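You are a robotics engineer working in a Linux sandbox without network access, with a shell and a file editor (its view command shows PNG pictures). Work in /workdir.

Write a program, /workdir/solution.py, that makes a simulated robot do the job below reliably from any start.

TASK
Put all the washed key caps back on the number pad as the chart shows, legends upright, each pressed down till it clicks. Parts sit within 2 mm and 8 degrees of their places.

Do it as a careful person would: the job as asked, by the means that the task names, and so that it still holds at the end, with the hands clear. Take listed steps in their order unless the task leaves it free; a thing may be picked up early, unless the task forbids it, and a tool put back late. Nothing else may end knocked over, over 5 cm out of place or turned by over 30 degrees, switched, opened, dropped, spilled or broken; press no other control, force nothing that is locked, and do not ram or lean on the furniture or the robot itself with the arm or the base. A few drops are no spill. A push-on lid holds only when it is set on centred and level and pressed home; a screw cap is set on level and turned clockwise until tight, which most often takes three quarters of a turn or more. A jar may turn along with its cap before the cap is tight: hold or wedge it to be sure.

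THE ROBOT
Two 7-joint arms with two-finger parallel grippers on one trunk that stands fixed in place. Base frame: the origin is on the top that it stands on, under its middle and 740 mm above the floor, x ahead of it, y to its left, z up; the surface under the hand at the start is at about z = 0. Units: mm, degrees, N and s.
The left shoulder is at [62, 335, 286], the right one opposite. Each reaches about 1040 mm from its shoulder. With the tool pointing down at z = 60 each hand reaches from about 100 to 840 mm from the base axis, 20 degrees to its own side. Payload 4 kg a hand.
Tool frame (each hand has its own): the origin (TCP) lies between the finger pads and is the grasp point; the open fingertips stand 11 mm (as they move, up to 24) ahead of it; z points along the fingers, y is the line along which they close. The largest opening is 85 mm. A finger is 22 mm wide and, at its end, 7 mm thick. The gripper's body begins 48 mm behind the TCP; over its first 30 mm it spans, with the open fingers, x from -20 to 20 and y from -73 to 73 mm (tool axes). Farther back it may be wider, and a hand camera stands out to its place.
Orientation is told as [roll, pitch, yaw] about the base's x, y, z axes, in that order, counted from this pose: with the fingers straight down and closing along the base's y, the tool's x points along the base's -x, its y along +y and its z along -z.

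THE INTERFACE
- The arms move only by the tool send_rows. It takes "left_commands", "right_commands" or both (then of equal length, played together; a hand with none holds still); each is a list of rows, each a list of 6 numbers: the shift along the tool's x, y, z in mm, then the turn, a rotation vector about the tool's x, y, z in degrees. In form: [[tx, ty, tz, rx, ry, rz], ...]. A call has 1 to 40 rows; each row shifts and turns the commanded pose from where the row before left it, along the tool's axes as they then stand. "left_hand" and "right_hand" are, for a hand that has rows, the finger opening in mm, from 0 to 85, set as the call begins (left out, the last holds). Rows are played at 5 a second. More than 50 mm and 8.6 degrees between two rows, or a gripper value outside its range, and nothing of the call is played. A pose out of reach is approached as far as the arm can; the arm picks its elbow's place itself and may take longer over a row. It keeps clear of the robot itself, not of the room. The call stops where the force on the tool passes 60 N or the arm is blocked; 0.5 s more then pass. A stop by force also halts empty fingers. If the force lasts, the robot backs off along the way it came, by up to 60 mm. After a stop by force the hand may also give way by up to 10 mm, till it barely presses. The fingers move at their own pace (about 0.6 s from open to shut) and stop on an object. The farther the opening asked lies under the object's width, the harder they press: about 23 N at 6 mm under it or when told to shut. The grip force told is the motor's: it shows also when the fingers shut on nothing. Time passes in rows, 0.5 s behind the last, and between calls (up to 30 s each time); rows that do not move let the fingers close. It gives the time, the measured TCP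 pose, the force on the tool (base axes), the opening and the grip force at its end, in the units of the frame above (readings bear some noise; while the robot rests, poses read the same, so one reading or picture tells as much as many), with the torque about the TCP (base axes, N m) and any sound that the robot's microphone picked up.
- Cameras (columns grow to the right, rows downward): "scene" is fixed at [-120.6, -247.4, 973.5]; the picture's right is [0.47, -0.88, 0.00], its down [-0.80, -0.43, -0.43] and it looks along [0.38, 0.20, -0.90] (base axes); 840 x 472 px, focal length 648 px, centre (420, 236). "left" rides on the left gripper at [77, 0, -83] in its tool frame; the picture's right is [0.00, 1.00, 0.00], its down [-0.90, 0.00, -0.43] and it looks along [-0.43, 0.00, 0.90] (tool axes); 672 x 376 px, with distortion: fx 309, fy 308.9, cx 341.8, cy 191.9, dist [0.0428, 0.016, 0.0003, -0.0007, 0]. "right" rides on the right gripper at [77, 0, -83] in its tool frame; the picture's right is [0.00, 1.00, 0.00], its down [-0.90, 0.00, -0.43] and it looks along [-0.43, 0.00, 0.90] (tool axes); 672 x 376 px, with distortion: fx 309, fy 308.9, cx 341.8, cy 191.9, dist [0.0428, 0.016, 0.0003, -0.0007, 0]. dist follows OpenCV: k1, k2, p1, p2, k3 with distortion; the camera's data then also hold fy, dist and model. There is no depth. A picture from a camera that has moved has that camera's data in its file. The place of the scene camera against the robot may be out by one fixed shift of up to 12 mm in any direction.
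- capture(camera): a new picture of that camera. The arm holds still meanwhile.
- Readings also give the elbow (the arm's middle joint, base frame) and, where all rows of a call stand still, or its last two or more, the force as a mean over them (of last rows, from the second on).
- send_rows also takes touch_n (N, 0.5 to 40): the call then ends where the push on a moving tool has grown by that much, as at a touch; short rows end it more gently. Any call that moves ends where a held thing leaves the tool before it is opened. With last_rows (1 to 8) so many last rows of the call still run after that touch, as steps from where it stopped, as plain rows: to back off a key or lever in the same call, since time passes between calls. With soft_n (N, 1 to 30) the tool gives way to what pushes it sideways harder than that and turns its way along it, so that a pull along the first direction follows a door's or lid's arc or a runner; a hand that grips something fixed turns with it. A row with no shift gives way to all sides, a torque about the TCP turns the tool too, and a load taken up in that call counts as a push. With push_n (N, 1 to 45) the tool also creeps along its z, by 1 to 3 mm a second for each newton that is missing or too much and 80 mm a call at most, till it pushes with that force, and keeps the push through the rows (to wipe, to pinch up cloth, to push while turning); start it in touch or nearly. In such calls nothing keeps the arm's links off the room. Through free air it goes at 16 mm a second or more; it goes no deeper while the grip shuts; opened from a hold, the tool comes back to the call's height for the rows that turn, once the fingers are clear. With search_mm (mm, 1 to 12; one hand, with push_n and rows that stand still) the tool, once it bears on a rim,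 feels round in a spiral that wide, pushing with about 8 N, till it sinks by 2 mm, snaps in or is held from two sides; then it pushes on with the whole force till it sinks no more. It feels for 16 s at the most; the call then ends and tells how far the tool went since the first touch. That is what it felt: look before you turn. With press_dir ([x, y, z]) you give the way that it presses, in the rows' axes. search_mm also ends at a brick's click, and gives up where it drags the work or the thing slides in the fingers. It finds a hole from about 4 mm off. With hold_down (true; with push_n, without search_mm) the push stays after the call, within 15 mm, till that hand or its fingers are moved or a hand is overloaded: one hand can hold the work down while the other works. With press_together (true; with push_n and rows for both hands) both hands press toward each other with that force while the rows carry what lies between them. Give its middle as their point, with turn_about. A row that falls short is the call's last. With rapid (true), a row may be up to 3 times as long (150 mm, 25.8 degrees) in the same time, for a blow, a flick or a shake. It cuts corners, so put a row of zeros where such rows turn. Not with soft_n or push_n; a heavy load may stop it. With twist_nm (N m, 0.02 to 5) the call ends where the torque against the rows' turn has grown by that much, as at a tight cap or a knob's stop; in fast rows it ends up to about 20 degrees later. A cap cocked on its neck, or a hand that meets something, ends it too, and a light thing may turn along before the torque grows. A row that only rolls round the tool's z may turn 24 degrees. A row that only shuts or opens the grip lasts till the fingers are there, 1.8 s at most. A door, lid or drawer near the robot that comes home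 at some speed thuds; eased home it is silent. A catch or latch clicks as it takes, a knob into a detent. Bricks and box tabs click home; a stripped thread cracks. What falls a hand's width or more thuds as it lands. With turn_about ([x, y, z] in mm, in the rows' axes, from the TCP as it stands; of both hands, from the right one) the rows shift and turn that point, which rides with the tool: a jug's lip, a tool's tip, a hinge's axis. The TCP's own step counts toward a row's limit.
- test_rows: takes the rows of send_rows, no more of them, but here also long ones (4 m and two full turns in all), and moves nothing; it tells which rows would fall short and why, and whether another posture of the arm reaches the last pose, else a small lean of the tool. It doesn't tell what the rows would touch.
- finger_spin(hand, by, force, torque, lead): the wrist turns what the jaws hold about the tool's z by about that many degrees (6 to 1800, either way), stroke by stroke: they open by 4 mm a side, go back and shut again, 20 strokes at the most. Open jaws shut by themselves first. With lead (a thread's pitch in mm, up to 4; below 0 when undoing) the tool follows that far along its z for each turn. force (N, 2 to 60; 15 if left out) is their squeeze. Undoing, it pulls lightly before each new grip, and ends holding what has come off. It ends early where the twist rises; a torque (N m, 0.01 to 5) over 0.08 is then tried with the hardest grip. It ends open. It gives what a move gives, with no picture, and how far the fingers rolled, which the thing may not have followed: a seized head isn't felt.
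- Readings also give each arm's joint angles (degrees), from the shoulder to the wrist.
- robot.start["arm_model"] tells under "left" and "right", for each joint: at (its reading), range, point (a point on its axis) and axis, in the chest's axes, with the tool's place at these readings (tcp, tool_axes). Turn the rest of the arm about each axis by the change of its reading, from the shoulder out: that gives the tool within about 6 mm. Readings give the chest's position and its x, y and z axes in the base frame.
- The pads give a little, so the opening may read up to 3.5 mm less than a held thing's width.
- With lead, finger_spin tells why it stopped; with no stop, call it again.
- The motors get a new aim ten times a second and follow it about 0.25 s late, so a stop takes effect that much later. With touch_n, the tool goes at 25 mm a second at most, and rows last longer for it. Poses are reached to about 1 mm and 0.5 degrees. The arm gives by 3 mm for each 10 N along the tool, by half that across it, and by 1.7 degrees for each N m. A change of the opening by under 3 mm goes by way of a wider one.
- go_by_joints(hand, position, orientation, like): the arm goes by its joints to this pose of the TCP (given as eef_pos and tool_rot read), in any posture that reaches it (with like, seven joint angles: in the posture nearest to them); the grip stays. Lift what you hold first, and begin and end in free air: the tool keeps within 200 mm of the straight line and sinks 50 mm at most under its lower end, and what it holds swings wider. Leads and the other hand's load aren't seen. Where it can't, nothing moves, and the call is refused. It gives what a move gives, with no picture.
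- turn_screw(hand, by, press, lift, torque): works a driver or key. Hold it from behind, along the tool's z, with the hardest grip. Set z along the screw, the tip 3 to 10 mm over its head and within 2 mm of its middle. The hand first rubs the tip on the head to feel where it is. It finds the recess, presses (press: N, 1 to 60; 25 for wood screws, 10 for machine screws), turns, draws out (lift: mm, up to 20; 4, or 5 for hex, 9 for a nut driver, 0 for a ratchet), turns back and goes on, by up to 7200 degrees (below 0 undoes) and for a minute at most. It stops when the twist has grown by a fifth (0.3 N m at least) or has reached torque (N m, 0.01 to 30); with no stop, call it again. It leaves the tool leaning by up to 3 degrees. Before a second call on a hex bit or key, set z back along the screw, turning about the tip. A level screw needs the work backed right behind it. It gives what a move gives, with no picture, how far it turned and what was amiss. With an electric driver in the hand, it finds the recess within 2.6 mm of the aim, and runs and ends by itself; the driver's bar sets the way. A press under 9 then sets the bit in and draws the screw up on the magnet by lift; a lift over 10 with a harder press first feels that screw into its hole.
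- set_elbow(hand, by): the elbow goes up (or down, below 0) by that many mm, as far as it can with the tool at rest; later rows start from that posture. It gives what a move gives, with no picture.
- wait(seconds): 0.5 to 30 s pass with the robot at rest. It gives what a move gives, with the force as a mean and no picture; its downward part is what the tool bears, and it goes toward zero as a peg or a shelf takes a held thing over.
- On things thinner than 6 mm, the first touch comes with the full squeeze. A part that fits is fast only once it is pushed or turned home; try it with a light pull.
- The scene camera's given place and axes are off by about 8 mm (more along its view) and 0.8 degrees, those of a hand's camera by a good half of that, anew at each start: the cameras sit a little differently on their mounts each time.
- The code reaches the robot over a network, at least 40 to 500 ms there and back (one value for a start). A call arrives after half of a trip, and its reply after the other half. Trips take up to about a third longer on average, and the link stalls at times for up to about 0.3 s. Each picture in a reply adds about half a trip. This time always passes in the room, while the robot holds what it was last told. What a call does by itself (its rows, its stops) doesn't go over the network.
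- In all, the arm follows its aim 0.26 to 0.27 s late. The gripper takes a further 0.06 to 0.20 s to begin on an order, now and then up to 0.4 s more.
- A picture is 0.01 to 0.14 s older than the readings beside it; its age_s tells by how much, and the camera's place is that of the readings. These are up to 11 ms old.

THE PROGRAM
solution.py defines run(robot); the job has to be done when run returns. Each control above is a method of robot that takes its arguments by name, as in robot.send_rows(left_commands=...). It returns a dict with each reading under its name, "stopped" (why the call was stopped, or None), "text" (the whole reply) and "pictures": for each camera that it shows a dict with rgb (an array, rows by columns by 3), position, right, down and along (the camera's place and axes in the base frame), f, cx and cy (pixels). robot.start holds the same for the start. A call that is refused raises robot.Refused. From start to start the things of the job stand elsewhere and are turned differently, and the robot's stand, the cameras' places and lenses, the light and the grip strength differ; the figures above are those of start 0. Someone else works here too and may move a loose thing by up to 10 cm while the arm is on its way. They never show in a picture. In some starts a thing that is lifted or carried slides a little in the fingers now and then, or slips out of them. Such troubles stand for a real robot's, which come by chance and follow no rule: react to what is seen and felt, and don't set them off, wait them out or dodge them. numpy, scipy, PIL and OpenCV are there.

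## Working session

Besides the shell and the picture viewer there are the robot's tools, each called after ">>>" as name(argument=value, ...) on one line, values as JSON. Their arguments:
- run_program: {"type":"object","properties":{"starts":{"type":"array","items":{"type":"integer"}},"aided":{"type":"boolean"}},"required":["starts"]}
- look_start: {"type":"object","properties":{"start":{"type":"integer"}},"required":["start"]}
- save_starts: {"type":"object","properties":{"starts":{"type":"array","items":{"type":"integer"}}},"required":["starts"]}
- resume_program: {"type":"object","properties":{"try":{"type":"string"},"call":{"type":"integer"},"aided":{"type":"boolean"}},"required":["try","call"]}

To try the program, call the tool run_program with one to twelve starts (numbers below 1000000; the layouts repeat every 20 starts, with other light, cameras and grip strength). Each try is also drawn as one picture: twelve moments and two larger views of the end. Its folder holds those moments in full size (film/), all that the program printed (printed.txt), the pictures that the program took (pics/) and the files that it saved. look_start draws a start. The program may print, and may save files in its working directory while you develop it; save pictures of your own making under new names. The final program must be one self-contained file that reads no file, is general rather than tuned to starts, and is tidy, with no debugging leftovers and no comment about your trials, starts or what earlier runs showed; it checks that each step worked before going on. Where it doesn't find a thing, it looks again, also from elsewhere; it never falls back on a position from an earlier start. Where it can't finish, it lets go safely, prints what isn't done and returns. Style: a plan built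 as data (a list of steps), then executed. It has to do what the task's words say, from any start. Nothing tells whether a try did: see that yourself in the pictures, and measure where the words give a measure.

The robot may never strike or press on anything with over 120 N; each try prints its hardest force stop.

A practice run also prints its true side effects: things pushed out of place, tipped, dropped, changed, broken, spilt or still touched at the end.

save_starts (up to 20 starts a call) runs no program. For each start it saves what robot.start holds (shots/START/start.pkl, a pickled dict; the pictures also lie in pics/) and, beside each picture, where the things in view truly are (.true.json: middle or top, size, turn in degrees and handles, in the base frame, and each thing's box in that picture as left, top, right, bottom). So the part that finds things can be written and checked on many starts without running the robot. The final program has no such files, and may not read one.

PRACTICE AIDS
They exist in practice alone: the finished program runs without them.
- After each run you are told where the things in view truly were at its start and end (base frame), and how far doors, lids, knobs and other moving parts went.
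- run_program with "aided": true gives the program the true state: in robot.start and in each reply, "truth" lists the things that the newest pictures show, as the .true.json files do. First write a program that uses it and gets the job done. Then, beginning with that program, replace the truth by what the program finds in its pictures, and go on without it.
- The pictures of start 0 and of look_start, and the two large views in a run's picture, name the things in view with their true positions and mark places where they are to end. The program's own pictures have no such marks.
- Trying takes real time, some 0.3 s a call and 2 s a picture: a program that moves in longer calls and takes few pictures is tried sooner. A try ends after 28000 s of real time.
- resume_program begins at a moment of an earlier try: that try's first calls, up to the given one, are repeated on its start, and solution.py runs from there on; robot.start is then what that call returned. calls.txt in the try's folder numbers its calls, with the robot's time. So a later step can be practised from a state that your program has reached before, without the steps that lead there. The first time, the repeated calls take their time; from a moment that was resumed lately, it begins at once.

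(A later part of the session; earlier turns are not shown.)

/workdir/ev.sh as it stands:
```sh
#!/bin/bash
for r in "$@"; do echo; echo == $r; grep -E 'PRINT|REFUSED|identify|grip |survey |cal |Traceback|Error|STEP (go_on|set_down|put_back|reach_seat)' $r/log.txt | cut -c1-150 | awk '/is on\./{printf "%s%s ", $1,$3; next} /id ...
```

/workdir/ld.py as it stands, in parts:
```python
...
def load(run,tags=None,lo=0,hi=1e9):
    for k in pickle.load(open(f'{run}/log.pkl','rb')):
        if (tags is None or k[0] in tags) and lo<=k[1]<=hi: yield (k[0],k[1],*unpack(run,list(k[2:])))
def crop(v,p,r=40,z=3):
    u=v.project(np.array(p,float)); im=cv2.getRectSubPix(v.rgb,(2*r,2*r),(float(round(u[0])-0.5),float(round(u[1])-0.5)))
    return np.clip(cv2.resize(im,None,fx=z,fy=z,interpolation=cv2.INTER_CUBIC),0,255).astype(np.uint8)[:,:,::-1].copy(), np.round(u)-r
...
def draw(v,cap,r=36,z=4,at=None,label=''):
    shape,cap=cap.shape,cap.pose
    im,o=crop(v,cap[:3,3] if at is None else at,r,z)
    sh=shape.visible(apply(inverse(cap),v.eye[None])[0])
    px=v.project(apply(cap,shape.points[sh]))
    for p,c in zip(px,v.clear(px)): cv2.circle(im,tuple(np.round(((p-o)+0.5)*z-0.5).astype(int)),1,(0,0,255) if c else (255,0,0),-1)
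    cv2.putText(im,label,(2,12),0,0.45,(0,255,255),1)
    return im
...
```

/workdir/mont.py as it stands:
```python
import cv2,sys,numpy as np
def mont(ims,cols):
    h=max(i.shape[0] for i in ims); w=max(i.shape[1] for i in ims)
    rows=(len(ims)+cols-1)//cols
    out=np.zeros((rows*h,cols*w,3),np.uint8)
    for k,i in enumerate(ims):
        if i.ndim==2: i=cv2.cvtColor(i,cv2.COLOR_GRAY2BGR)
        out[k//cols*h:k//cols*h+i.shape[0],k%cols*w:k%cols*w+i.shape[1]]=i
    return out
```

```bash
cd /workdir; ./ev.sh runs/017_start53 runs/017_start43 runs/017_start44 runs/017_start55 runs/017_start56| cut -c1-220 | head -150
```

```text
== runs/017_start53
[139] STEP survey #52
[261]  survey 2 20 [(138, 232, 1.0), (200, 200, 1.0), (106, 172, 1.0), (394, 156, 1.0), (94, 104, 1.0), (206, 52, 1.0), (392, 44, 1.0), (162, 20, 1.0)
[319]6 [339]  identify 4 None square [198.1 204.4   8.8] tilt 96.8 m 0.83 sh 0.64 st 0.44 sc 15.3 4.6s
(slant 7) (slant 23) [435]Back [468]8 [506]2 [535]Num [552] PRINT Trouble in the step pick: the right arm stopped on its way (stopped in row 2 (right hand): the held thing left the tool; the commanded pos
x(slant 23) [628]0 [667]- [701]3 [738]+ [767]4 [801]7 [817] PRINT Trouble in the step insert: the right arm stopped on its way (stopped (right hand): the held thing left the tool; the commanded pose is no
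x[859]/ (slant 22) [926]Enter [962]9 [998]1 [1033]* [1041] STEP survey #530
[1113]  survey 2 19 [(168, 54, 1.0), (286, -68, 1.0), (136, -410, 0.71), (52, -414, 0.79), (62, -408, 0.71), (166, -450, 0.67), (292, -416, 0.58), (32
[1164] PRINT Trying another view: the right arm stopped on its way (stopped (right hand): the held thing left the tool; the commanded pose is now the 
[1172] PRINT Trouble in the step insert: the cap slipped out of the fingers.
x[1204]  identify 4 None square [285.2 -69.1   9. ] tilt 180.0 m 0.00 sh 0.74 st 0.55 sc 20.7 3.5s
(slant 38) [1212] PRINT Trouble in the step lay: there is no place to lay the cap.
[1212] STEP put_back #615 (array([285., -69.,   9.]), None)
[1232]  identify 4 None square [284.1 -70.    9. ] tilt 180.0 m 0.00 sh 0.73 st 0.56 sc 20.4 3.1s
(slant 38) [1242]   REFUSED go_by_joints it found no way there; nothing moved
(slant 22) (slant 30) [1322] PRINT Trouble in the step insert: the right arm stopped on its way (stopped (right hand): the held thing left the tool; the commanded pose is n
[1329] PRINT The seat of 5 doesn't look right.
[1346]  identify 4 None square [299.5   0.5  17.4] tilt 180.0 m 0.00 sh 0.55 st 0.34 sc 11.1 5.4s
[1350] PRINT There is no room yet to grip the cap at hand.
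xxxxxxxxxxxxxxxxxxx[1662] STEP survey #874
[1737]  survey 2 20 [(198, -26, 1.0), (178, 294, 1.0), (424, -20, 0.79), (434, 124, 0.71), (224, 314, 0.54), (262, 310, 0.54), (330, -668, 0.5), (210,
[1753]  identify 4 None square [197.4 -30.8   9. ] tilt 180.0 m 0.00 sh 0.71 st 0.47 sc 19.3 2.3s
(slant 37) [1760] PRINT Trouble in the step lay: there is no place to lay the cap.
[1760] STEP put_back #927 (array([197., -31.,   9.]), None)
[1779]  identify 4 None square [197.4 -30.1   9. ] tilt 180.0 m 0.00 sh 0.69 st 0.54 sc 18.6 2.6s
(slant 22) [1788]   REFUSED go_by_joints it found no way there; nothing moved
(slant 29) (slant 23) [1875]Del x(slant 37) [1942]5 [1949] STEP set_down #1059
[1951] PRINT All caps are on the pad.

== runs/017_start43
[134] STEP survey #55
[259]  survey 2 19 [(346, 218, 1.0), (172, 216, 1.0), (152, 194, 1.0), (302, 192, 1.0), (394, 60, 1.0), (144, 24, 1.0), (184, -32, 1.0), (112, -40, 1.
(slant 23) [340] PRINT Trouble in the step insert: the left arm stopped on its way (stopped (left hand): the held thing left the tool; the commanded pose is now 
x[390]0 (slant 1) (slant 23) [489]6 [522]8 [552]2 [582]Back [615]Num [632] PRINT Trouble in the step pick: the right arm stopped on its way (stopped in row 2 (right hand): the held thing left the tool; the commanded pos
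[657]  identify 4 None wide [377.2 -61.1   8.8] tilt 96.8 m 0.09 sh 0.72 st 0.51 sc 23.0 5.9s
(slant 14) (slant 23) [735]Enter [768]Del [805]- (slant 15) [868]3 [905]7 [939]+ x[994]/ [1030]9 [1072]* [1106]5 [1136]1 x[1158] STEP survey #618
[1226]  survey 2 23 [(234, 0, 1.0), (56, -460, 0.75), (340, 268, 0.62), (132, -462, 0.71), (322, 274, 0.62), (164, -500, 0.67), (468, 248, 0.58), (292
[1242]  identify 4 None square [233.6   0.2   9. ] tilt 180.0 m 0.00 sh 0.73 st 0.50 sc 20.5 2.6s
(slant 23) (slant 22) (slant 30) [1346]4 [1353] STEP set_down #731
[1356] PRINT All caps are on the pad.

== runs/017_start44
[126] STEP survey #52
[247]  survey 2 19 [(472, 198, 0.88), (178, 154, 1.0), (388, 150, 1.0), (396, 124, 1.0), (414, 80, 1.0), (158, 58, 1.0), (410, 42, 1.0), (298, -34, 1.
x[351]Del [389]0 [433]Num [472]Back [511]8 [546]6 [578]5 (slant 38) [649]- [685]7 [720]2 [752]Enter [783]4 (slant 14) (slant 15) [873]1 [906]* (slant 23) [961]+ [1005]3 (slant 22) [1073]9 [1109]/ [1117] STEP set_down #55
[1121] PRINT All caps are on the pad.

== runs/017_start55
[124] STEP survey #53
[257]  survey 2 18 [(230, 260, 1.0), (96, 206, 1.0), (128, 196, 1.0), (170, 174, 1.0), (178, 164, 1.0), (100, 122, 1.0), (78, 46, 1.0), (388, 40, 1.0)
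[324]- [365]0 [405]8 [439]2 (slant 15) [514]4 [546]6 [574]Back [611]Num [634]  identify 4 None square [319.1 -66.6   8.8] tilt 96.8 m 0.21 sh 0.57 st 0.40 sc 8.7 10.2s
(slant 1) (slant 30) [717]7 [749]Del [792]3 [822]+ [864]/ [919]Enter [953]9 [981]* [1022]5 [1056]1 [1064] STEP set_down #535
[1066] PRINT All caps are on the pad.

== runs/017_start56
[111] STEP survey #54
[188]  survey 2 22 [(304, 266, 1.0), (166, 262, 1.0), (180, 202, 1.0), (446, 178, 1.0), (418, 102, 1.0), (88, 90, 1.0), (58, 78, 1.0), (390, 18, 1.0),
[239]Back (slant 15) [342]6 [372]4 [408]- [438]2 (slant 22) [502]0 [540]Num [587]+ [617]8 [653]9 [683]3 [712]1 [749]7 (slant 35) [806]Enter [844]Del [877]/ [919]* [955]5 [963] STEP set_down #517
[966] PRINT All caps are on the pad.
```

```bash
cd /workdir; for r in runs/017_start47 runs/017_start53 runs/017_start43 runs/013_start48 runs/013_start50 runs/013_start59 runs/013_start41; do echo == $r; grep -B3 -E '^\[[0-9]+\]   #.*held thing left' $r/log.txt | grep -E '#[0-9]+ (send|go_b)|^--' | cut -c1-170; done
```

```text
== runs/017_start47
[464]   #199 send r 2  t=524.9 0.7s [167.1 102.8  87.9] [  0.1   0.  149.2] F [-0.2 -0.2 -0.5] gap 16.3   
[465]   #200 go_b r   t=526.3 0.9s [194.5  96.   85.8] [  0.    0.1 140.6] F [-0.4 -0.1  0.1] gap 0.0 stopped (right hand): the held thing left the tool; the commanded po
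--
[522]   #240 send r 2  t=609.5 0.9s [136.3  30.3  88.8] [   0.1   -0.1 -171.4] F [-0.1 -0.3 -0.2] gap 16.0   
[526]   #241 go_b r   t=616.2 4.0s [244.9  34.2  81.4] [ -0.1   0.  -66. ] F [0.3 0.8 1.1] gap 0.0 stopped (right hand): the held thing left the tool; the commanded pose 
== runs/017_start53
[551]   #232 send r 3 hand=0 t=635.9 0.9s [205.4  48.6  37.7] [  0.2   0.  -91.2] F [ 0.3  0.2 -0.1] gap 15.9   
[552]   #233 send r 2  t=637.3 0.9s [206.7  48.8  87.1] [  0.1   0.1 -91.3] F [ 0.  -0.2  0.7] gap 0.0 stopped in row 2 (right hand): the held thing left the tool; the co
--
[815]   #393 send r 2  t=1037.2 0.9s [328.2 -83.1  90.5] [   0.     0.2 -159.3] F [0.6 0.  0.1] gap 15.6   
[817]   #394 go_b r   t=1039.6 1.7s [325.1 -72.5  88. ] [   0.     0.1 -173.7] F [0.5 0.3 0.4] gap 0.0 stopped (right hand): the held thing left the tool; the commanded p
--
[1164]   #587 go_b r   t=1566.1 2.7s [288.9  -7.4 104.7] [ 0.  -0.1  0. ] F [-0.3 -0.2 -0.1] gap 0.0 stopped (right hand): the held thing left the tool; the commanded pos
--
[1320]   #685 send r 3 hand=0 t=1821.5 0.9s [272.2 128.3  51.5] [ -0.1   0.1 -88.1] F [-0.7  0.4  0. ] gap 16.0   
[1321]   #686 send r 2  t=1822.6 0.7s [270.9 127.9 103.2] [ -0.1   0.2 -88.1] F [-0.7  0.5 -0.1] gap 16.0   
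[1322]   #687 go_b r   t=1824.7 1.1s [299.8   4.2  76.6] [  0.    0.2 -89.8] F [-0.7 -0.1 -0.6] gap 0.1 stopped (right hand): the held thing left the tool; the commanded 
== runs/017_start43
[337]   #112 send l 2  t=335.2 0.9s [273.9 122.  102.7] [ -0.2   0.  106.9] F [ 0.2  0.8 -0.5] gap 15.9   
[340]   #113 go_b l   t=338.6 2.5s [295.5  35.9  89.8] [  0.    0.  148.4] F [0.3 0.1 0.6] gap 0.0 stopped (left hand): the held thing left the tool; the commanded pose i
--
[631]   #297 send r 3 hand=0 t=778.8 0.9s [395.8 -64.9  37. ] [  0.    0.  172.9] F [ 0.5 -0.3 -0.4] gap 34.9   
[632]   #298 send r 2  t=780.1 0.7s [395.4 -63.9  85.9] [ -0.4   0.4 173.2] F [-0.5 -0.8 -0.3] gap 0.0 stopped in row 2 (right hand): the held thing left the tool; the co
== runs/013_start48
[260]   #91 send l 2  t=268.9 1.1s [301.3 108.5  88.5] [ 0.1  0.  67.5] F [-1.  -0.8  0.3] gap 15.7   
[264]   #92 go_b l   t=273.4 4.2s [313.2  49.6  87.3] [  0.1  -0.1 114.5] F [-0.2 -0.2  1. ] gap 0.0 stopped (left hand): the held thing left the tool; the commanded pose
--
[356]   #135 send l 2  t=387.7 0.8s [73.8 77.8 87.6] [   0.2   -0.2 -105.3] F [-0.1 -0.4  0.4] gap 15.9   
[360]   #136 go_b l   t=393.1 4.0s [ 334.5 -107.5  108.3] [  -0.3    0.  -175.1] F [0.3 0.1 0.5] gap 0.0 stopped (left hand): the held thing left the tool; the commanded 
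--
[829]   #350 send l 3 hand=0 t=923.9 1.0s [ 367.1 -221.4   38.3] [ 0.  -0.1 48.6] F [-0.5  0.6 -0.4] gap 16.2   
[830]   #351 send l 2  t=924.9 0.7s [ 367.9 -219.3   87.9] [ 0.  -0.1 48.6] F [ 0.1  0.2 -0.4] gap 16.2   
[836]   #352 go_b l   t=931.4 6.5s [ 292.1 -205.8   82. ] [  0.    0.  150.9] F [-1.   0.2 -0.2] gap 0.0 stopped (left hand): the held thing left the tool; the commanded 
--
[1534]   #628 send l 3 hand=0 t=1673.4 1.1s [ 221.  -300.4   50.6] [   0.     0.  -149.1] F [-0.2  0.   0.3] gap 15.9   
[1535]   #629 send l 2  t=1674.4 0.7s [ 219.4 -299.6   99.6] [   0.1    0.  -149.1] F [0.  1.  0.5] gap 15.9   
[1537]   #630 go_b l   t=1676.8 1.7s [ 264.3 -240.9   85.1] [   0.3    0.  -115.1] F [0.4 0.  0.2] gap 0.0 stopped (left hand): the held thing left the tool; the commande
== runs/013_start50
== runs/013_start59
== runs/013_start41
```

```bash
cd /workdir; grep -E 'identify|STEP|grip|track|PRINT' runs/017_start53/log.txt | awk -F'[][]' '($2>1315 && $2<1360) || $2>1870' | cut -c1-200; cat > t25.py <<'E'
from ld import *
run=sys.argv[1]; ns=list(map(int,sys.argv[2:]))
ims=[]
for _,n,views,cap,place,pad in load(run,['identify']):
    if any(a<=n<=a+10 for a in ns):
        row=[crop(v,cap.centre,45,3)[0] for v in views]+[draw(v,cap,45,3,label=f'{n} {cap.name}') for v in views[:2]]
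        ims+=row+[np.zeros((2,2,3),np.uint8)]*(6-len(row))
cv2.imwrite('v/a.png',mont(ims,6))
E
```

```text
[1321] STEP insert #686 (array([272., 129.,  22.]), '5')
[1322] PRINT Trouble in the step insert: the right arm stopped on its way (stopped (right hand): the held thing left the tool; the commanded pose is now the measured one).
[1322] STEP check_pad #687
[1325]  track True [-0.4 -0.2  0.1 -0.  -0.   0. ] 18/18 [] 0.4s
[1328]  track True [ 0.6 -0.1 -0.1 -0.  -0.  -0.1] 18/18 [] 0.4s
[1329] PRINT The seat of 5 doesn't look right.
[1329] STEP examine #692 (array([300.,   1.,  23.]), None)
[1346]  identify 4 None square [299.5   0.5  17.4] tilt 180.0 m 0.00 sh 0.55 st 0.34 sc 11.1 5.4s
[1350] PRINT There is no room yet to grip the cap at hand.
[1350] STEP examine #701 (array([ 136., -410.,   13.]), None)
[1875] PRINT Del is on.
[1875] STEP examine #1007 (array([178., 294.,  13.]), None)
[1889]  identify 3 None square [182.9 301.1   8.5] tilt 94.5 m 0.00 sh 0.30 st 0.26 sc -0.1 4.0s
[1889] STEP examine #1016 (array([424., -20.,  13.]), None)
[1896]  identify 2 5 square [421.9 -17.9   8.8] tilt 96.8 m 0.95 sh 0.66 st 0.44 sc 18.4 0.7s
[1899]  grip right SLANT lean 37 hold [23.   0.  16.1] open 25.0 hover 50 cost 5.2 neighbours [] 3.0s
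[1899] STEP pick #1021 (array([422., -18.,   9.]), '5')
[1906] STEP lay #1028 (array([422., -18.,   9.]), '5')
[1916] STEP examine #1033 (array([272., 128.,  24.]), '5')
[1923]  identify 2 5 square [272.  128.1  22. ] tilt 0.0 m 0.97 sh 0.90 st 0.00 sc 32.2 1.0s
[1924]  grip right straight lean 0 hold [ 0.   0.  28.7] open 25.0 hover 50 cost 1.5 neighbours [] 0.5s
[1924] STEP pick #1039 (array([272., 128.,  22.]), '5')
[1930] STEP insert #1045 (array([272., 128.,  22.]), '5')
[1933]  track True [ 0.   0.2  0.3  0.   0.  -0.2] 10/10 [] 0.4s
[1938] STEP press #1050 (array([300.,   1.,  17.]), '5')
[1942] PRINT 5 is on.
[1942] STEP check_pad #1054
[1945]  track True [-0.   0.3 -0.1 -0.  -0.   0. ] 18/18 [] 0.5s
[1949]  track True [-0.3  0.1  0.   0.   0.   0. ] 18/18 [] 0.5s
[1949] STEP go_on #1059
[1949] STEP set_down #1059
[1949] STEP withdraw #1059
[1951] PRINT All caps are on the pad.
```

```bash
cd /workdir; awk -F'[][]' '($2>1203 && $2<1256) || ($2>1752 && $2<1800)' runs/017_start53/log.txt | cut -c1-210; awk -F'[][]' '($2>1094 && $2<1112)' runs/017_start47/log.txt | cut -c1-210
```

```text
[1204]  identify 4 None square [285.2 -69.1   9. ] tilt 180.0 m 0.00 sh 0.74 st 0.55 sc 20.7 3.5s
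[1205]  grip right SLANT lean 38 hold [  0.   14.7 -19.2] open 25.0 hover 50 cost 15.1 neighbours [] 1.3s
[1205] STEP pick #609 (array([285., -69.,   9.]), None)
[1207]   #610 send r 3 hand=25 t=1631.7 2.0s [ 319.  -104.6   82.4] [  0.2 -30.  134.9] F [0.2 0.7 0.5] gap 25.1   
[1208]   #611 go_b r   t=1634.1 0.9s [291.  -82.9  78.2] [  0.1 -37.7 113.7] F [-0.2 -0.8 -0.3] gap 25.1   dj 1 
[1209]   seen None square [285.8 -69.9   9. ] tilt 179.7 m 0.00 sh 0.69 st 0.46 sc 16.6
[1209]  again [ 0.4 -0.4 -0.4  0.3  0.1 -1.1]
[1211]   #613 send r 16 ch_n=3 t=1638.4 1.6s [291.1 -83.3  26.6] [  0.1 -37.7 112.7] F [ 0.6 -0.5 -0.1] gap 25.1   
[1211]  lower -1.56 miss [-0.23 -0.19]
[1211]   #614 send r 3 hand=0 t=1640.2 0.9s [291.1 -83.1  27. ] [  0.1 -37.7 112.8] F [0.1 0.4 0.7] gap 18.1   
[1212]   #615 send r 2  t=1641.3 0.7s [289.8 -82.8  77.1] [  0.  -37.8 112.7] F [ 0.3 -0.5  0.9] gap 18.1   
[1212] STEP lay #615 (array([285., -69.,   9.]), None)
[1212] PRINT Trouble in the step lay: there is no place to lay the cap.
[1212] STEP put_back #615 (array([285., -69.,   9.]), None)
[1213]   #616 go_b r   t=1642.3 0.6s [291.7 -82.9  77.6] [  0.1 -37.8 112.7] F [-0.1  0.1 -0.4] gap 18.1   dj 1 
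[1216]   #617 send r 21 ch_n=2.5 t=1647.2 3.4s [290.8 -83.7  27.8] [  0.1 -37.9 112.6] F [1.2 0.1 0.1] gap 18.1   
[1216]  lower -0.36 miss [-0.53 -0.59]
[1217]   #618 send r 3 hand=25 t=1649.0 0.7s [290.9 -83.6  27.8] [  0.1 -37.8 112.6] F [ 0.1 -0.2 -0.3] gap 24.8   
[1217]   #619 send r 2  t=1650.1 0.5s [292.6 -83.3  79.1] [  0.  -37.7 112.6] F [ 0.1  0.3 -0.6] gap 24.8   
[1217] STEP examine #619 (array([285., -69.,   9.]), None)
[1219]   #620 go_b r   t=1654.4 1.6s [ 299.8 -109.6  110. ] [   0.1    0.1 -134.7] F [ 0.1 -0.4  0.3] gap 24.8   dj 0 
[1220]   #621 go_b r   t=1655.8 0.5s [ 266.1 -105.1   75.5] [   0.1   -0.2 -119.8] F [ 0.  -1.3  0.1] gap 24.8   dj 1 
[1220]   #622 send r 3 hand=85 t=1657.6 0.6s [ 266.5 -105.1   75.7] [   0.1   -0.2 -119.9] F [-0.5  0.1 -0.4] gap 85.3   
[1223]   #624 go_b r   t=1661.6 1.7s [281.8 -66.1  65.5] [  0.  -15.3 -15.1] F [0.2 0.2 0.4] gap 85.3   dj 2 
[1227]   #626 go_b r   t=1668.7 2.5s [276.2 -72.4  68.7] [   0.2    0.  -164.8] F [-0.5 -0.5  0.4] gap 85.3   dj 1 
[1228]   #627 go_b r   t=1671.2 0.9s [285.1 -74.1  64.3] [  0. -15. 135.] F [-0.6  0.2 -1. ] gap 85.3   dj 1 
[1231]   #629 go_b r   t=1675.2 1.4s [281.8 -73.1  64.3] [  0.  -15.2  75. ] F [ 0.3 -0.1  0.2] gap 85.3   dj 2 
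[1232]  identify 4 None square [284.1 -70.    9. ] tilt 180.0 m 0.00 sh 0.73 st 0.56 sc 20.4 3.1s
[1234]  grip right SLANT lean 38 hold [  0.   14.7 -19.2] open 25.0 hover 50 cost 15.3 neighbours [] 1.3s
[1234] STEP pick #630 (array([284., -70.,   9.]), None)
[1236]   #631 send r 3 hand=25 t=1679.8 1.5s [281.9 -73.1  64.2] [  0.  -15.2  75.1] F [ 0.   0.2 -1. ] gap 25.0   
[1237]   #632 go_b r   t=1683.4 1.2s [281.4 -73.4 114.5] [  0.1 -37.2 113.4] F [-1.  -0.4  0.8] gap 25.0   dj 1 
[1237]   #633 go_b r   t=1684.8 0.6s [289.9 -83.7  78.6] [  0.3 -37.4 113.4] F [-0.2 -0.2 -0.1] gap 25.0   dj 1 
[1238]   seen None square [284.6 -71.2   9. ] tilt 179.7 m 0.00 sh 0.72 st 0.51 sc 17.5
[1238]  again [ 0.2 -0.6 -0.5  0.3  0.1 -0.2]
[1240]   #635 send r 16 ch_n=3 t=1689.2 1.4s [290.3 -84.5  27.5] [ -0.2 -38.  113.7] F [0.6 0.4 0.5] gap 25.0   
[1240]  lower -0.54 miss [ 0.13 -0.33]
[1241]   #636 send r 3 hand=0 t=1690.9 0.9s [290.  -84.7  27.4] [ -0.1 -38.  113.7] F [-0.2 -0.6 -0.2] gap 18.1   
[1241]   #637 send r 2  t=1692.0 0.9s [290.7 -83.   78.1] [ -0.1 -37.9 113.7] F [ 0.5 -0.1  0.3] gap 18.1   
[1241] STEP lay #637 (array([284., -70.,   9.]), None)
[1242]   REFUSED go_by_joints it found no way there; nothing moved
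[1245]   #638 go_b r   t=1697.6 3.0s [316.8  42.2  90.7] [ -45.9    3.3 -131.3] F [-1.  -0.8 -0.3] gap 18.1   dj 2 
[1248]   #639 go_b r   t=1702.5 2.9s [288.  125.7  89.5] [  0.4  45.6 -14.7] F [-0.1 -0.6  0.5] gap 18.1   dj 4 
[1250]   keys send_rows ['stopped', 'text', 'clock', "right joints allow a turn about the tool's z of", 'chest position', 'chest axes', 'stopped in row 18 (right hand)', 'pictures']
[1250]   #640 send r 21 ch_n=2.5 t=1706.9 2.4s [288.  125.3  40.2] [  0.4  45.6 -14.7] F [-0.4 -0.1  0. ] gap 18.1 TOUCH  
[1250]  lower 4.72 miss [-0.05 -0.36]
[1251]   #641 send r 3 hand=25 t=1708.7 0.7s [288.  125.3  40.1] [  0.4  45.5 -14.7] F [ 0.3  0.1 -0.3] gap 25.7   
[1252]   #642 send r 2  t=1709.8 0.5s [287.3 125.5  90.4] [  0.4  45.4 -14.7] F [0.9 0.6 0.4] gap 25.7   
[1252] STEP examine #642 (array([272., 130.,  23.]), None)
[1253]   #643 go_b r   t=1712.5 1.1s [359.5 110.4 110.8] [0.1 0.  0.2] F [0.  0.  0.7] gap 25.7   dj 2 
[1253]   #644 go_b r   t=1714.0 0.6s [282.9 130.9  78.1] [ 0.  -0.1  0.2] F [-0.6 -0.2  0.6] gap 25.7   dj 1 
[1254]   #645 send r 3 hand=85 t=1716.0 0.7s [282.8 130.8  77.9] [ 0.  -0.1  0.2] F [-0.1  0.7 -0.2] gap 84.4   
[1753]  identify 4 None square [197.4 -30.8   9. ] tilt 180.0 m 0.00 sh 0.71 st 0.47 sc 19.3 2.3s
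[1754]  grip right SLANT lean 37 hold [ 14.7   0.  -19.2] open 25.0 hover 50 cost 15.1 neighbours [] 1.1s
[1754] STEP pick #921 (array([197., -31.,   9.]), None)
[1756]   #922 send r 3 hand=25 t=2594.6 1.7s [240.5  -7.1  82.4] [   0.2  -30.2 -150.2] F [0.  0.1 0.6] gap 25.7   
[1756]   #923 go_b r   t=2596.0 0.6s [206.  -18.7  79. ] [  -0.1  -37.4 -127.2] F [ 0.2 -0.7  0.8] gap 25.7   dj 1 
[1757]   seen None square [197.9 -30.1   9. ] tilt 179.8 m 0.00 sh 0.80 st 0.53 sc 21.0
[1757]  again [ 0.2  0.4 -0.3 -0.2  0.1  0.1]
[1759]   #925 send r 15 ch_n=3 t=2600.2 1.4s [206.  -18.6  27.8] [  -0.1  -37.5 -127.3] F [-0.3  0.2  0. ] gap 25.7   
[1759]  lower -0.42 miss [-0.54  0.  ]
[1760]   #926 send r 3 hand=0 t=2602.0 0.8s [206.4 -19.   27.9] [  -0.1  -37.5 -126.8] F [0.1 0.  0.6] gap 17.9   
[1760]   #927 send r 2  t=2603.1 0.7s [206.4 -18.8  78.6] [  -0.1  -37.4 -126.8] F [0.5 0.2 0.5] gap 17.9   
[1760] STEP lay #927 (array([197., -31.,   9.]), None)
[1760] PRINT Trouble in the step lay: there is no place to lay the cap.
[1760] STEP put_back #927 (array([197., -31.,   9.]), None)
[1761]   #928 go_b r   t=2604.1 0.6s [206.3 -19.   78.1] [  -0.1  -37.5 -126.8] F [-0.8  0.3  0.3] gap 17.9   dj 1 
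[1763]   #929 send r 21 ch_n=2.5 t=2609.0 2.6s [206.6 -18.3  28.2] [  -0.1  -37.5 -126.8] F [-0.8 -1.7 -0.3] gap 17.9   
[1763]  lower -0.02 miss [0.06 0.3 ]
[1764]   #930 send r 3 hand=25 t=2610.5 0.6s [206.6 -18.2  28.2] [  -0.1  -37.5 -126.8] F [ 0.1 -0.3  0.2] gap 24.6   
[1765]   #931 send r 2  t=2611.6 0.5s [206.6 -18.7  80.1] [  -0.1  -37.3 -126.8] F [-0.4  0.2  0.7] gap 24.6   
[1765] STEP examine #931 (array([197., -31.,   9.]), None)
[1766]   #932 go_b r   t=2614.8 1.3s [230.2  -0.4 110.1] [   0.    -0.2 -164.8] F [-0.5  0.7  0.2] gap 24.6   dj 1 
[1767]   #933 go_b r   t=2616.4 0.6s [158.  -43.   75.6] [   0.     0.  -164.8] F [-0.2 -0.1  0.1] gap 24.6   dj 1 
[1767]   #934 send r 3 hand=85 t=2618.1 0.6s [158.1 -43.1  75.3] [   0.     0.  -164.8] F [ 0.3 -0.3 -0.2] gap 85.3   
[1770]   #936 go_b r   t=2623.9 1.9s [196.9 -27.   65.9] [ -0.1 -14.9 -60.2] F [-0.5  0.4 -0.2] gap 85.3   dj 1 
[1773]   #938 go_b r   t=2627.6 1.3s [193.2 -29.8  64.6] [ -0.1 -15.2  14.8] F [0.2 0.3 0. ] gap 85.3   dj 3 
[1776]   #940 go_b r   t=2632.4 1.5s [199.7 -37.3  68.3] [  0.   -0.3 -90. ] F [0.3 0.3 0.7] gap 85.3   dj 2 
[1778]   #941 go_b r   t=2638.2 2.2s [195.7 -33.4  64.2] [  0.  -15.2  90. ] F [0.3 0.1 0.7] gap 85.3   dj 2 
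[1779]  identify 4 None square [197.4 -30.1   9. ] tilt 180.0 m 0.00 sh 0.69 st 0.54 sc 18.6 2.6s
[1781]  grip right SLANT lean 22 hold [  0.   13.3 -18.4] open 25.0 hover 50 cost 15.1 neighbours [] 1.3s
[1781] STEP pick #942 (array([197., -30.,   9.]), None)
[1782]   #943 send r 3 hand=25 t=2642.7 1.5s [195.9 -33.3  64.3] [  0.  -15.2  90. ] F [ 0.2 -0.8 -0.2] gap 24.6   
[1783]   #944 go_b r   t=2645.5 1.0s [208.1 -38.3  77.5] [ -0.1 -22.5 142.9] F [ 0.3  0.4 -0.5] gap 24.6   dj 0 
[1784]   seen None square [198.4 -30.4   9. ] tilt 179.9 m 0.00 sh 0.73 st 0.45 sc 18.1
[1784]  again [ 0.7 -0.2 -0.3  0.   0.1  0.5]
[1785]   #946 send r 16 ch_n=3 t=2649.8 1.4s [208.6 -38.   27.6] [  0.1 -22.5 143.1] F [-0.2  0.2  0.6] gap 24.6   
[1785]  lower 0.15 miss [-0.21  0.24]
[1786]   #947 send r 3 hand=0 t=2651.3 0.8s [208.6 -38.1  28. ] [  0.  -22.5 143.1] F [-0.4 -0.6  0.8] gap 18.0   
[1787]   #948 send r 2  t=2652.5 0.8s [209.6 -37.5  78. ] [  0.  -22.4 143.1] F [0.2 0.5 0.4] gap 18.0   
[1787] STEP lay #948 (array([197., -30.,   9.]), None)
[1788]   REFUSED go_by_joints it found no way there; nothing moved
[1791]   #949 go_b r   t=2658.8 3.3s [232.4  42.6  76. ] [ -41.    -3.  -130.7] F [0.  0.3 0.1] gap 18.0   dj 0 
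[1794]   #950 go_b r   t=2664.6 3.2s [284.  115.9  87.7] [ -0.5  60.5 -45.7] F [-1.   0.6  0.5] gap 18.0   dj 3 
[1797]   #951 send r 22 ch_n=2.5 t=2669.4 2.6s [283.6 115.4  37.4] [ -0.3  60.7 -45.5] F [-0.2  0.1  0.5] gap 18.0 TOUCH  
[1797]  lower 4.01 miss [-0.6  -0.44]
[1797]   #952 send r 3 hand=25 t=2670.9 0.7s [283.6 115.4  37.4] [ -0.3  60.7 -45.5] F [ 0.5 -0.4 -0.3] gap 25.1   
[1798]   #953 send r 2  t=2672.1 0.5s [282.4 115.3  86.6] [ -0.4  60.6 -45.5] F [-0.4  0.3  0.2] gap 25.1   
[1798] STEP examine #953 (array([271., 128.,  22.]), None)
[1095]   #569 go_b l   t=1467.7 0.7s [171.9 131.4  79.1] [ -0.2 -37.3 166.8] F [-0.3 -0.2  0.2] gap 25.3   dj 1 
[1096]   seen None square [157.5 134.2   9. ] tilt 180.0 m 0.00 sh 0.62 st 0.36 sc 13.6
[1096]  again [ 0.2 -0.2 -0.2  0.  -0.   0.2]
[1097]   #571 send l 16 ch_n=3 t=1471.8 1.5s [171.8 130.3  29.3] [ -0.2 -37.3 166.9] F [ 0.5 -0.7  0.4] gap 25.3   
[1098]   #572 send l 1 ch_n=3 t=1472.7 0.4s [171.8 130.3  28.4] [ -0.2 -37.3 166.9] F [0.1 0.3 0.3] gap 25.3   
[1098]  lower -0.15 miss [ 0.15 -0.62]
[1098]   #573 send l 3 hand=0 t=1474.3 0.8s [171.8 130.3  28.4] [ -0.2 -37.3 166.9] F [-0.5  0.2 -0.4] gap 17.8   
[1099]   #574 send l 2  t=1475.3 0.7s [171.1 130.5  79.3] [ -0.2 -37.3 166.9] F [0.9 0.4 0.2] gap 17.8   
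[1099] STEP lay #574 (array([157., 134.,   9.]), None)
[1100]   REFUSED go_by_joints it found no way there; nothing moved
[1103]   #575 go_b l   t=1480.3 2.8s [203.8 -35.3  71.8] [ 38.1   2.9 113.6] F [0.  0.2 0.3] gap 17.8   dj 1 
[1106]   #576 go_b l   t=1484.9 3.0s [ 278.6 -177.4   89.6] [-0.4 45.9 59.7] F [-0.4  0.3 -0.2] gap 17.8   dj 0 
[1109]   keys send_rows ['stopped', 'text', 'clock', "left joints allow a turn about the tool's z of", 'chest position', 'chest axes', 'stopped in row 22 (left hand)', 'pictures']
[1109]   #577 send l 22 ch_n=2.5 t=1489.8 3.1s [ 279.3 -177.5   39.9] [-0.2 45.9 59.8] F [-1.1 -0.8  1.2] gap 17.8 TOUCH  
[1109]  lower 4.4 miss [ 0.81 -0.37]
[1110]   #578 send l 3 hand=25 t=1491.3 1.2s [ 278.3 -178.3   40.1] [-0.2 45.9 59.8] F [ 0.5 -0.5  0.7] gap 25.9   
[1110]   #579 send l 2  t=1492.3 0.5s [ 278.9 -177.9   91.9] [-0.3 45.8 59.8] F [ 0.  -1.5 -0.6] gap 25.9   
[1110] STEP examine #579 (array([ 271., -192.,   22.]), None)
```

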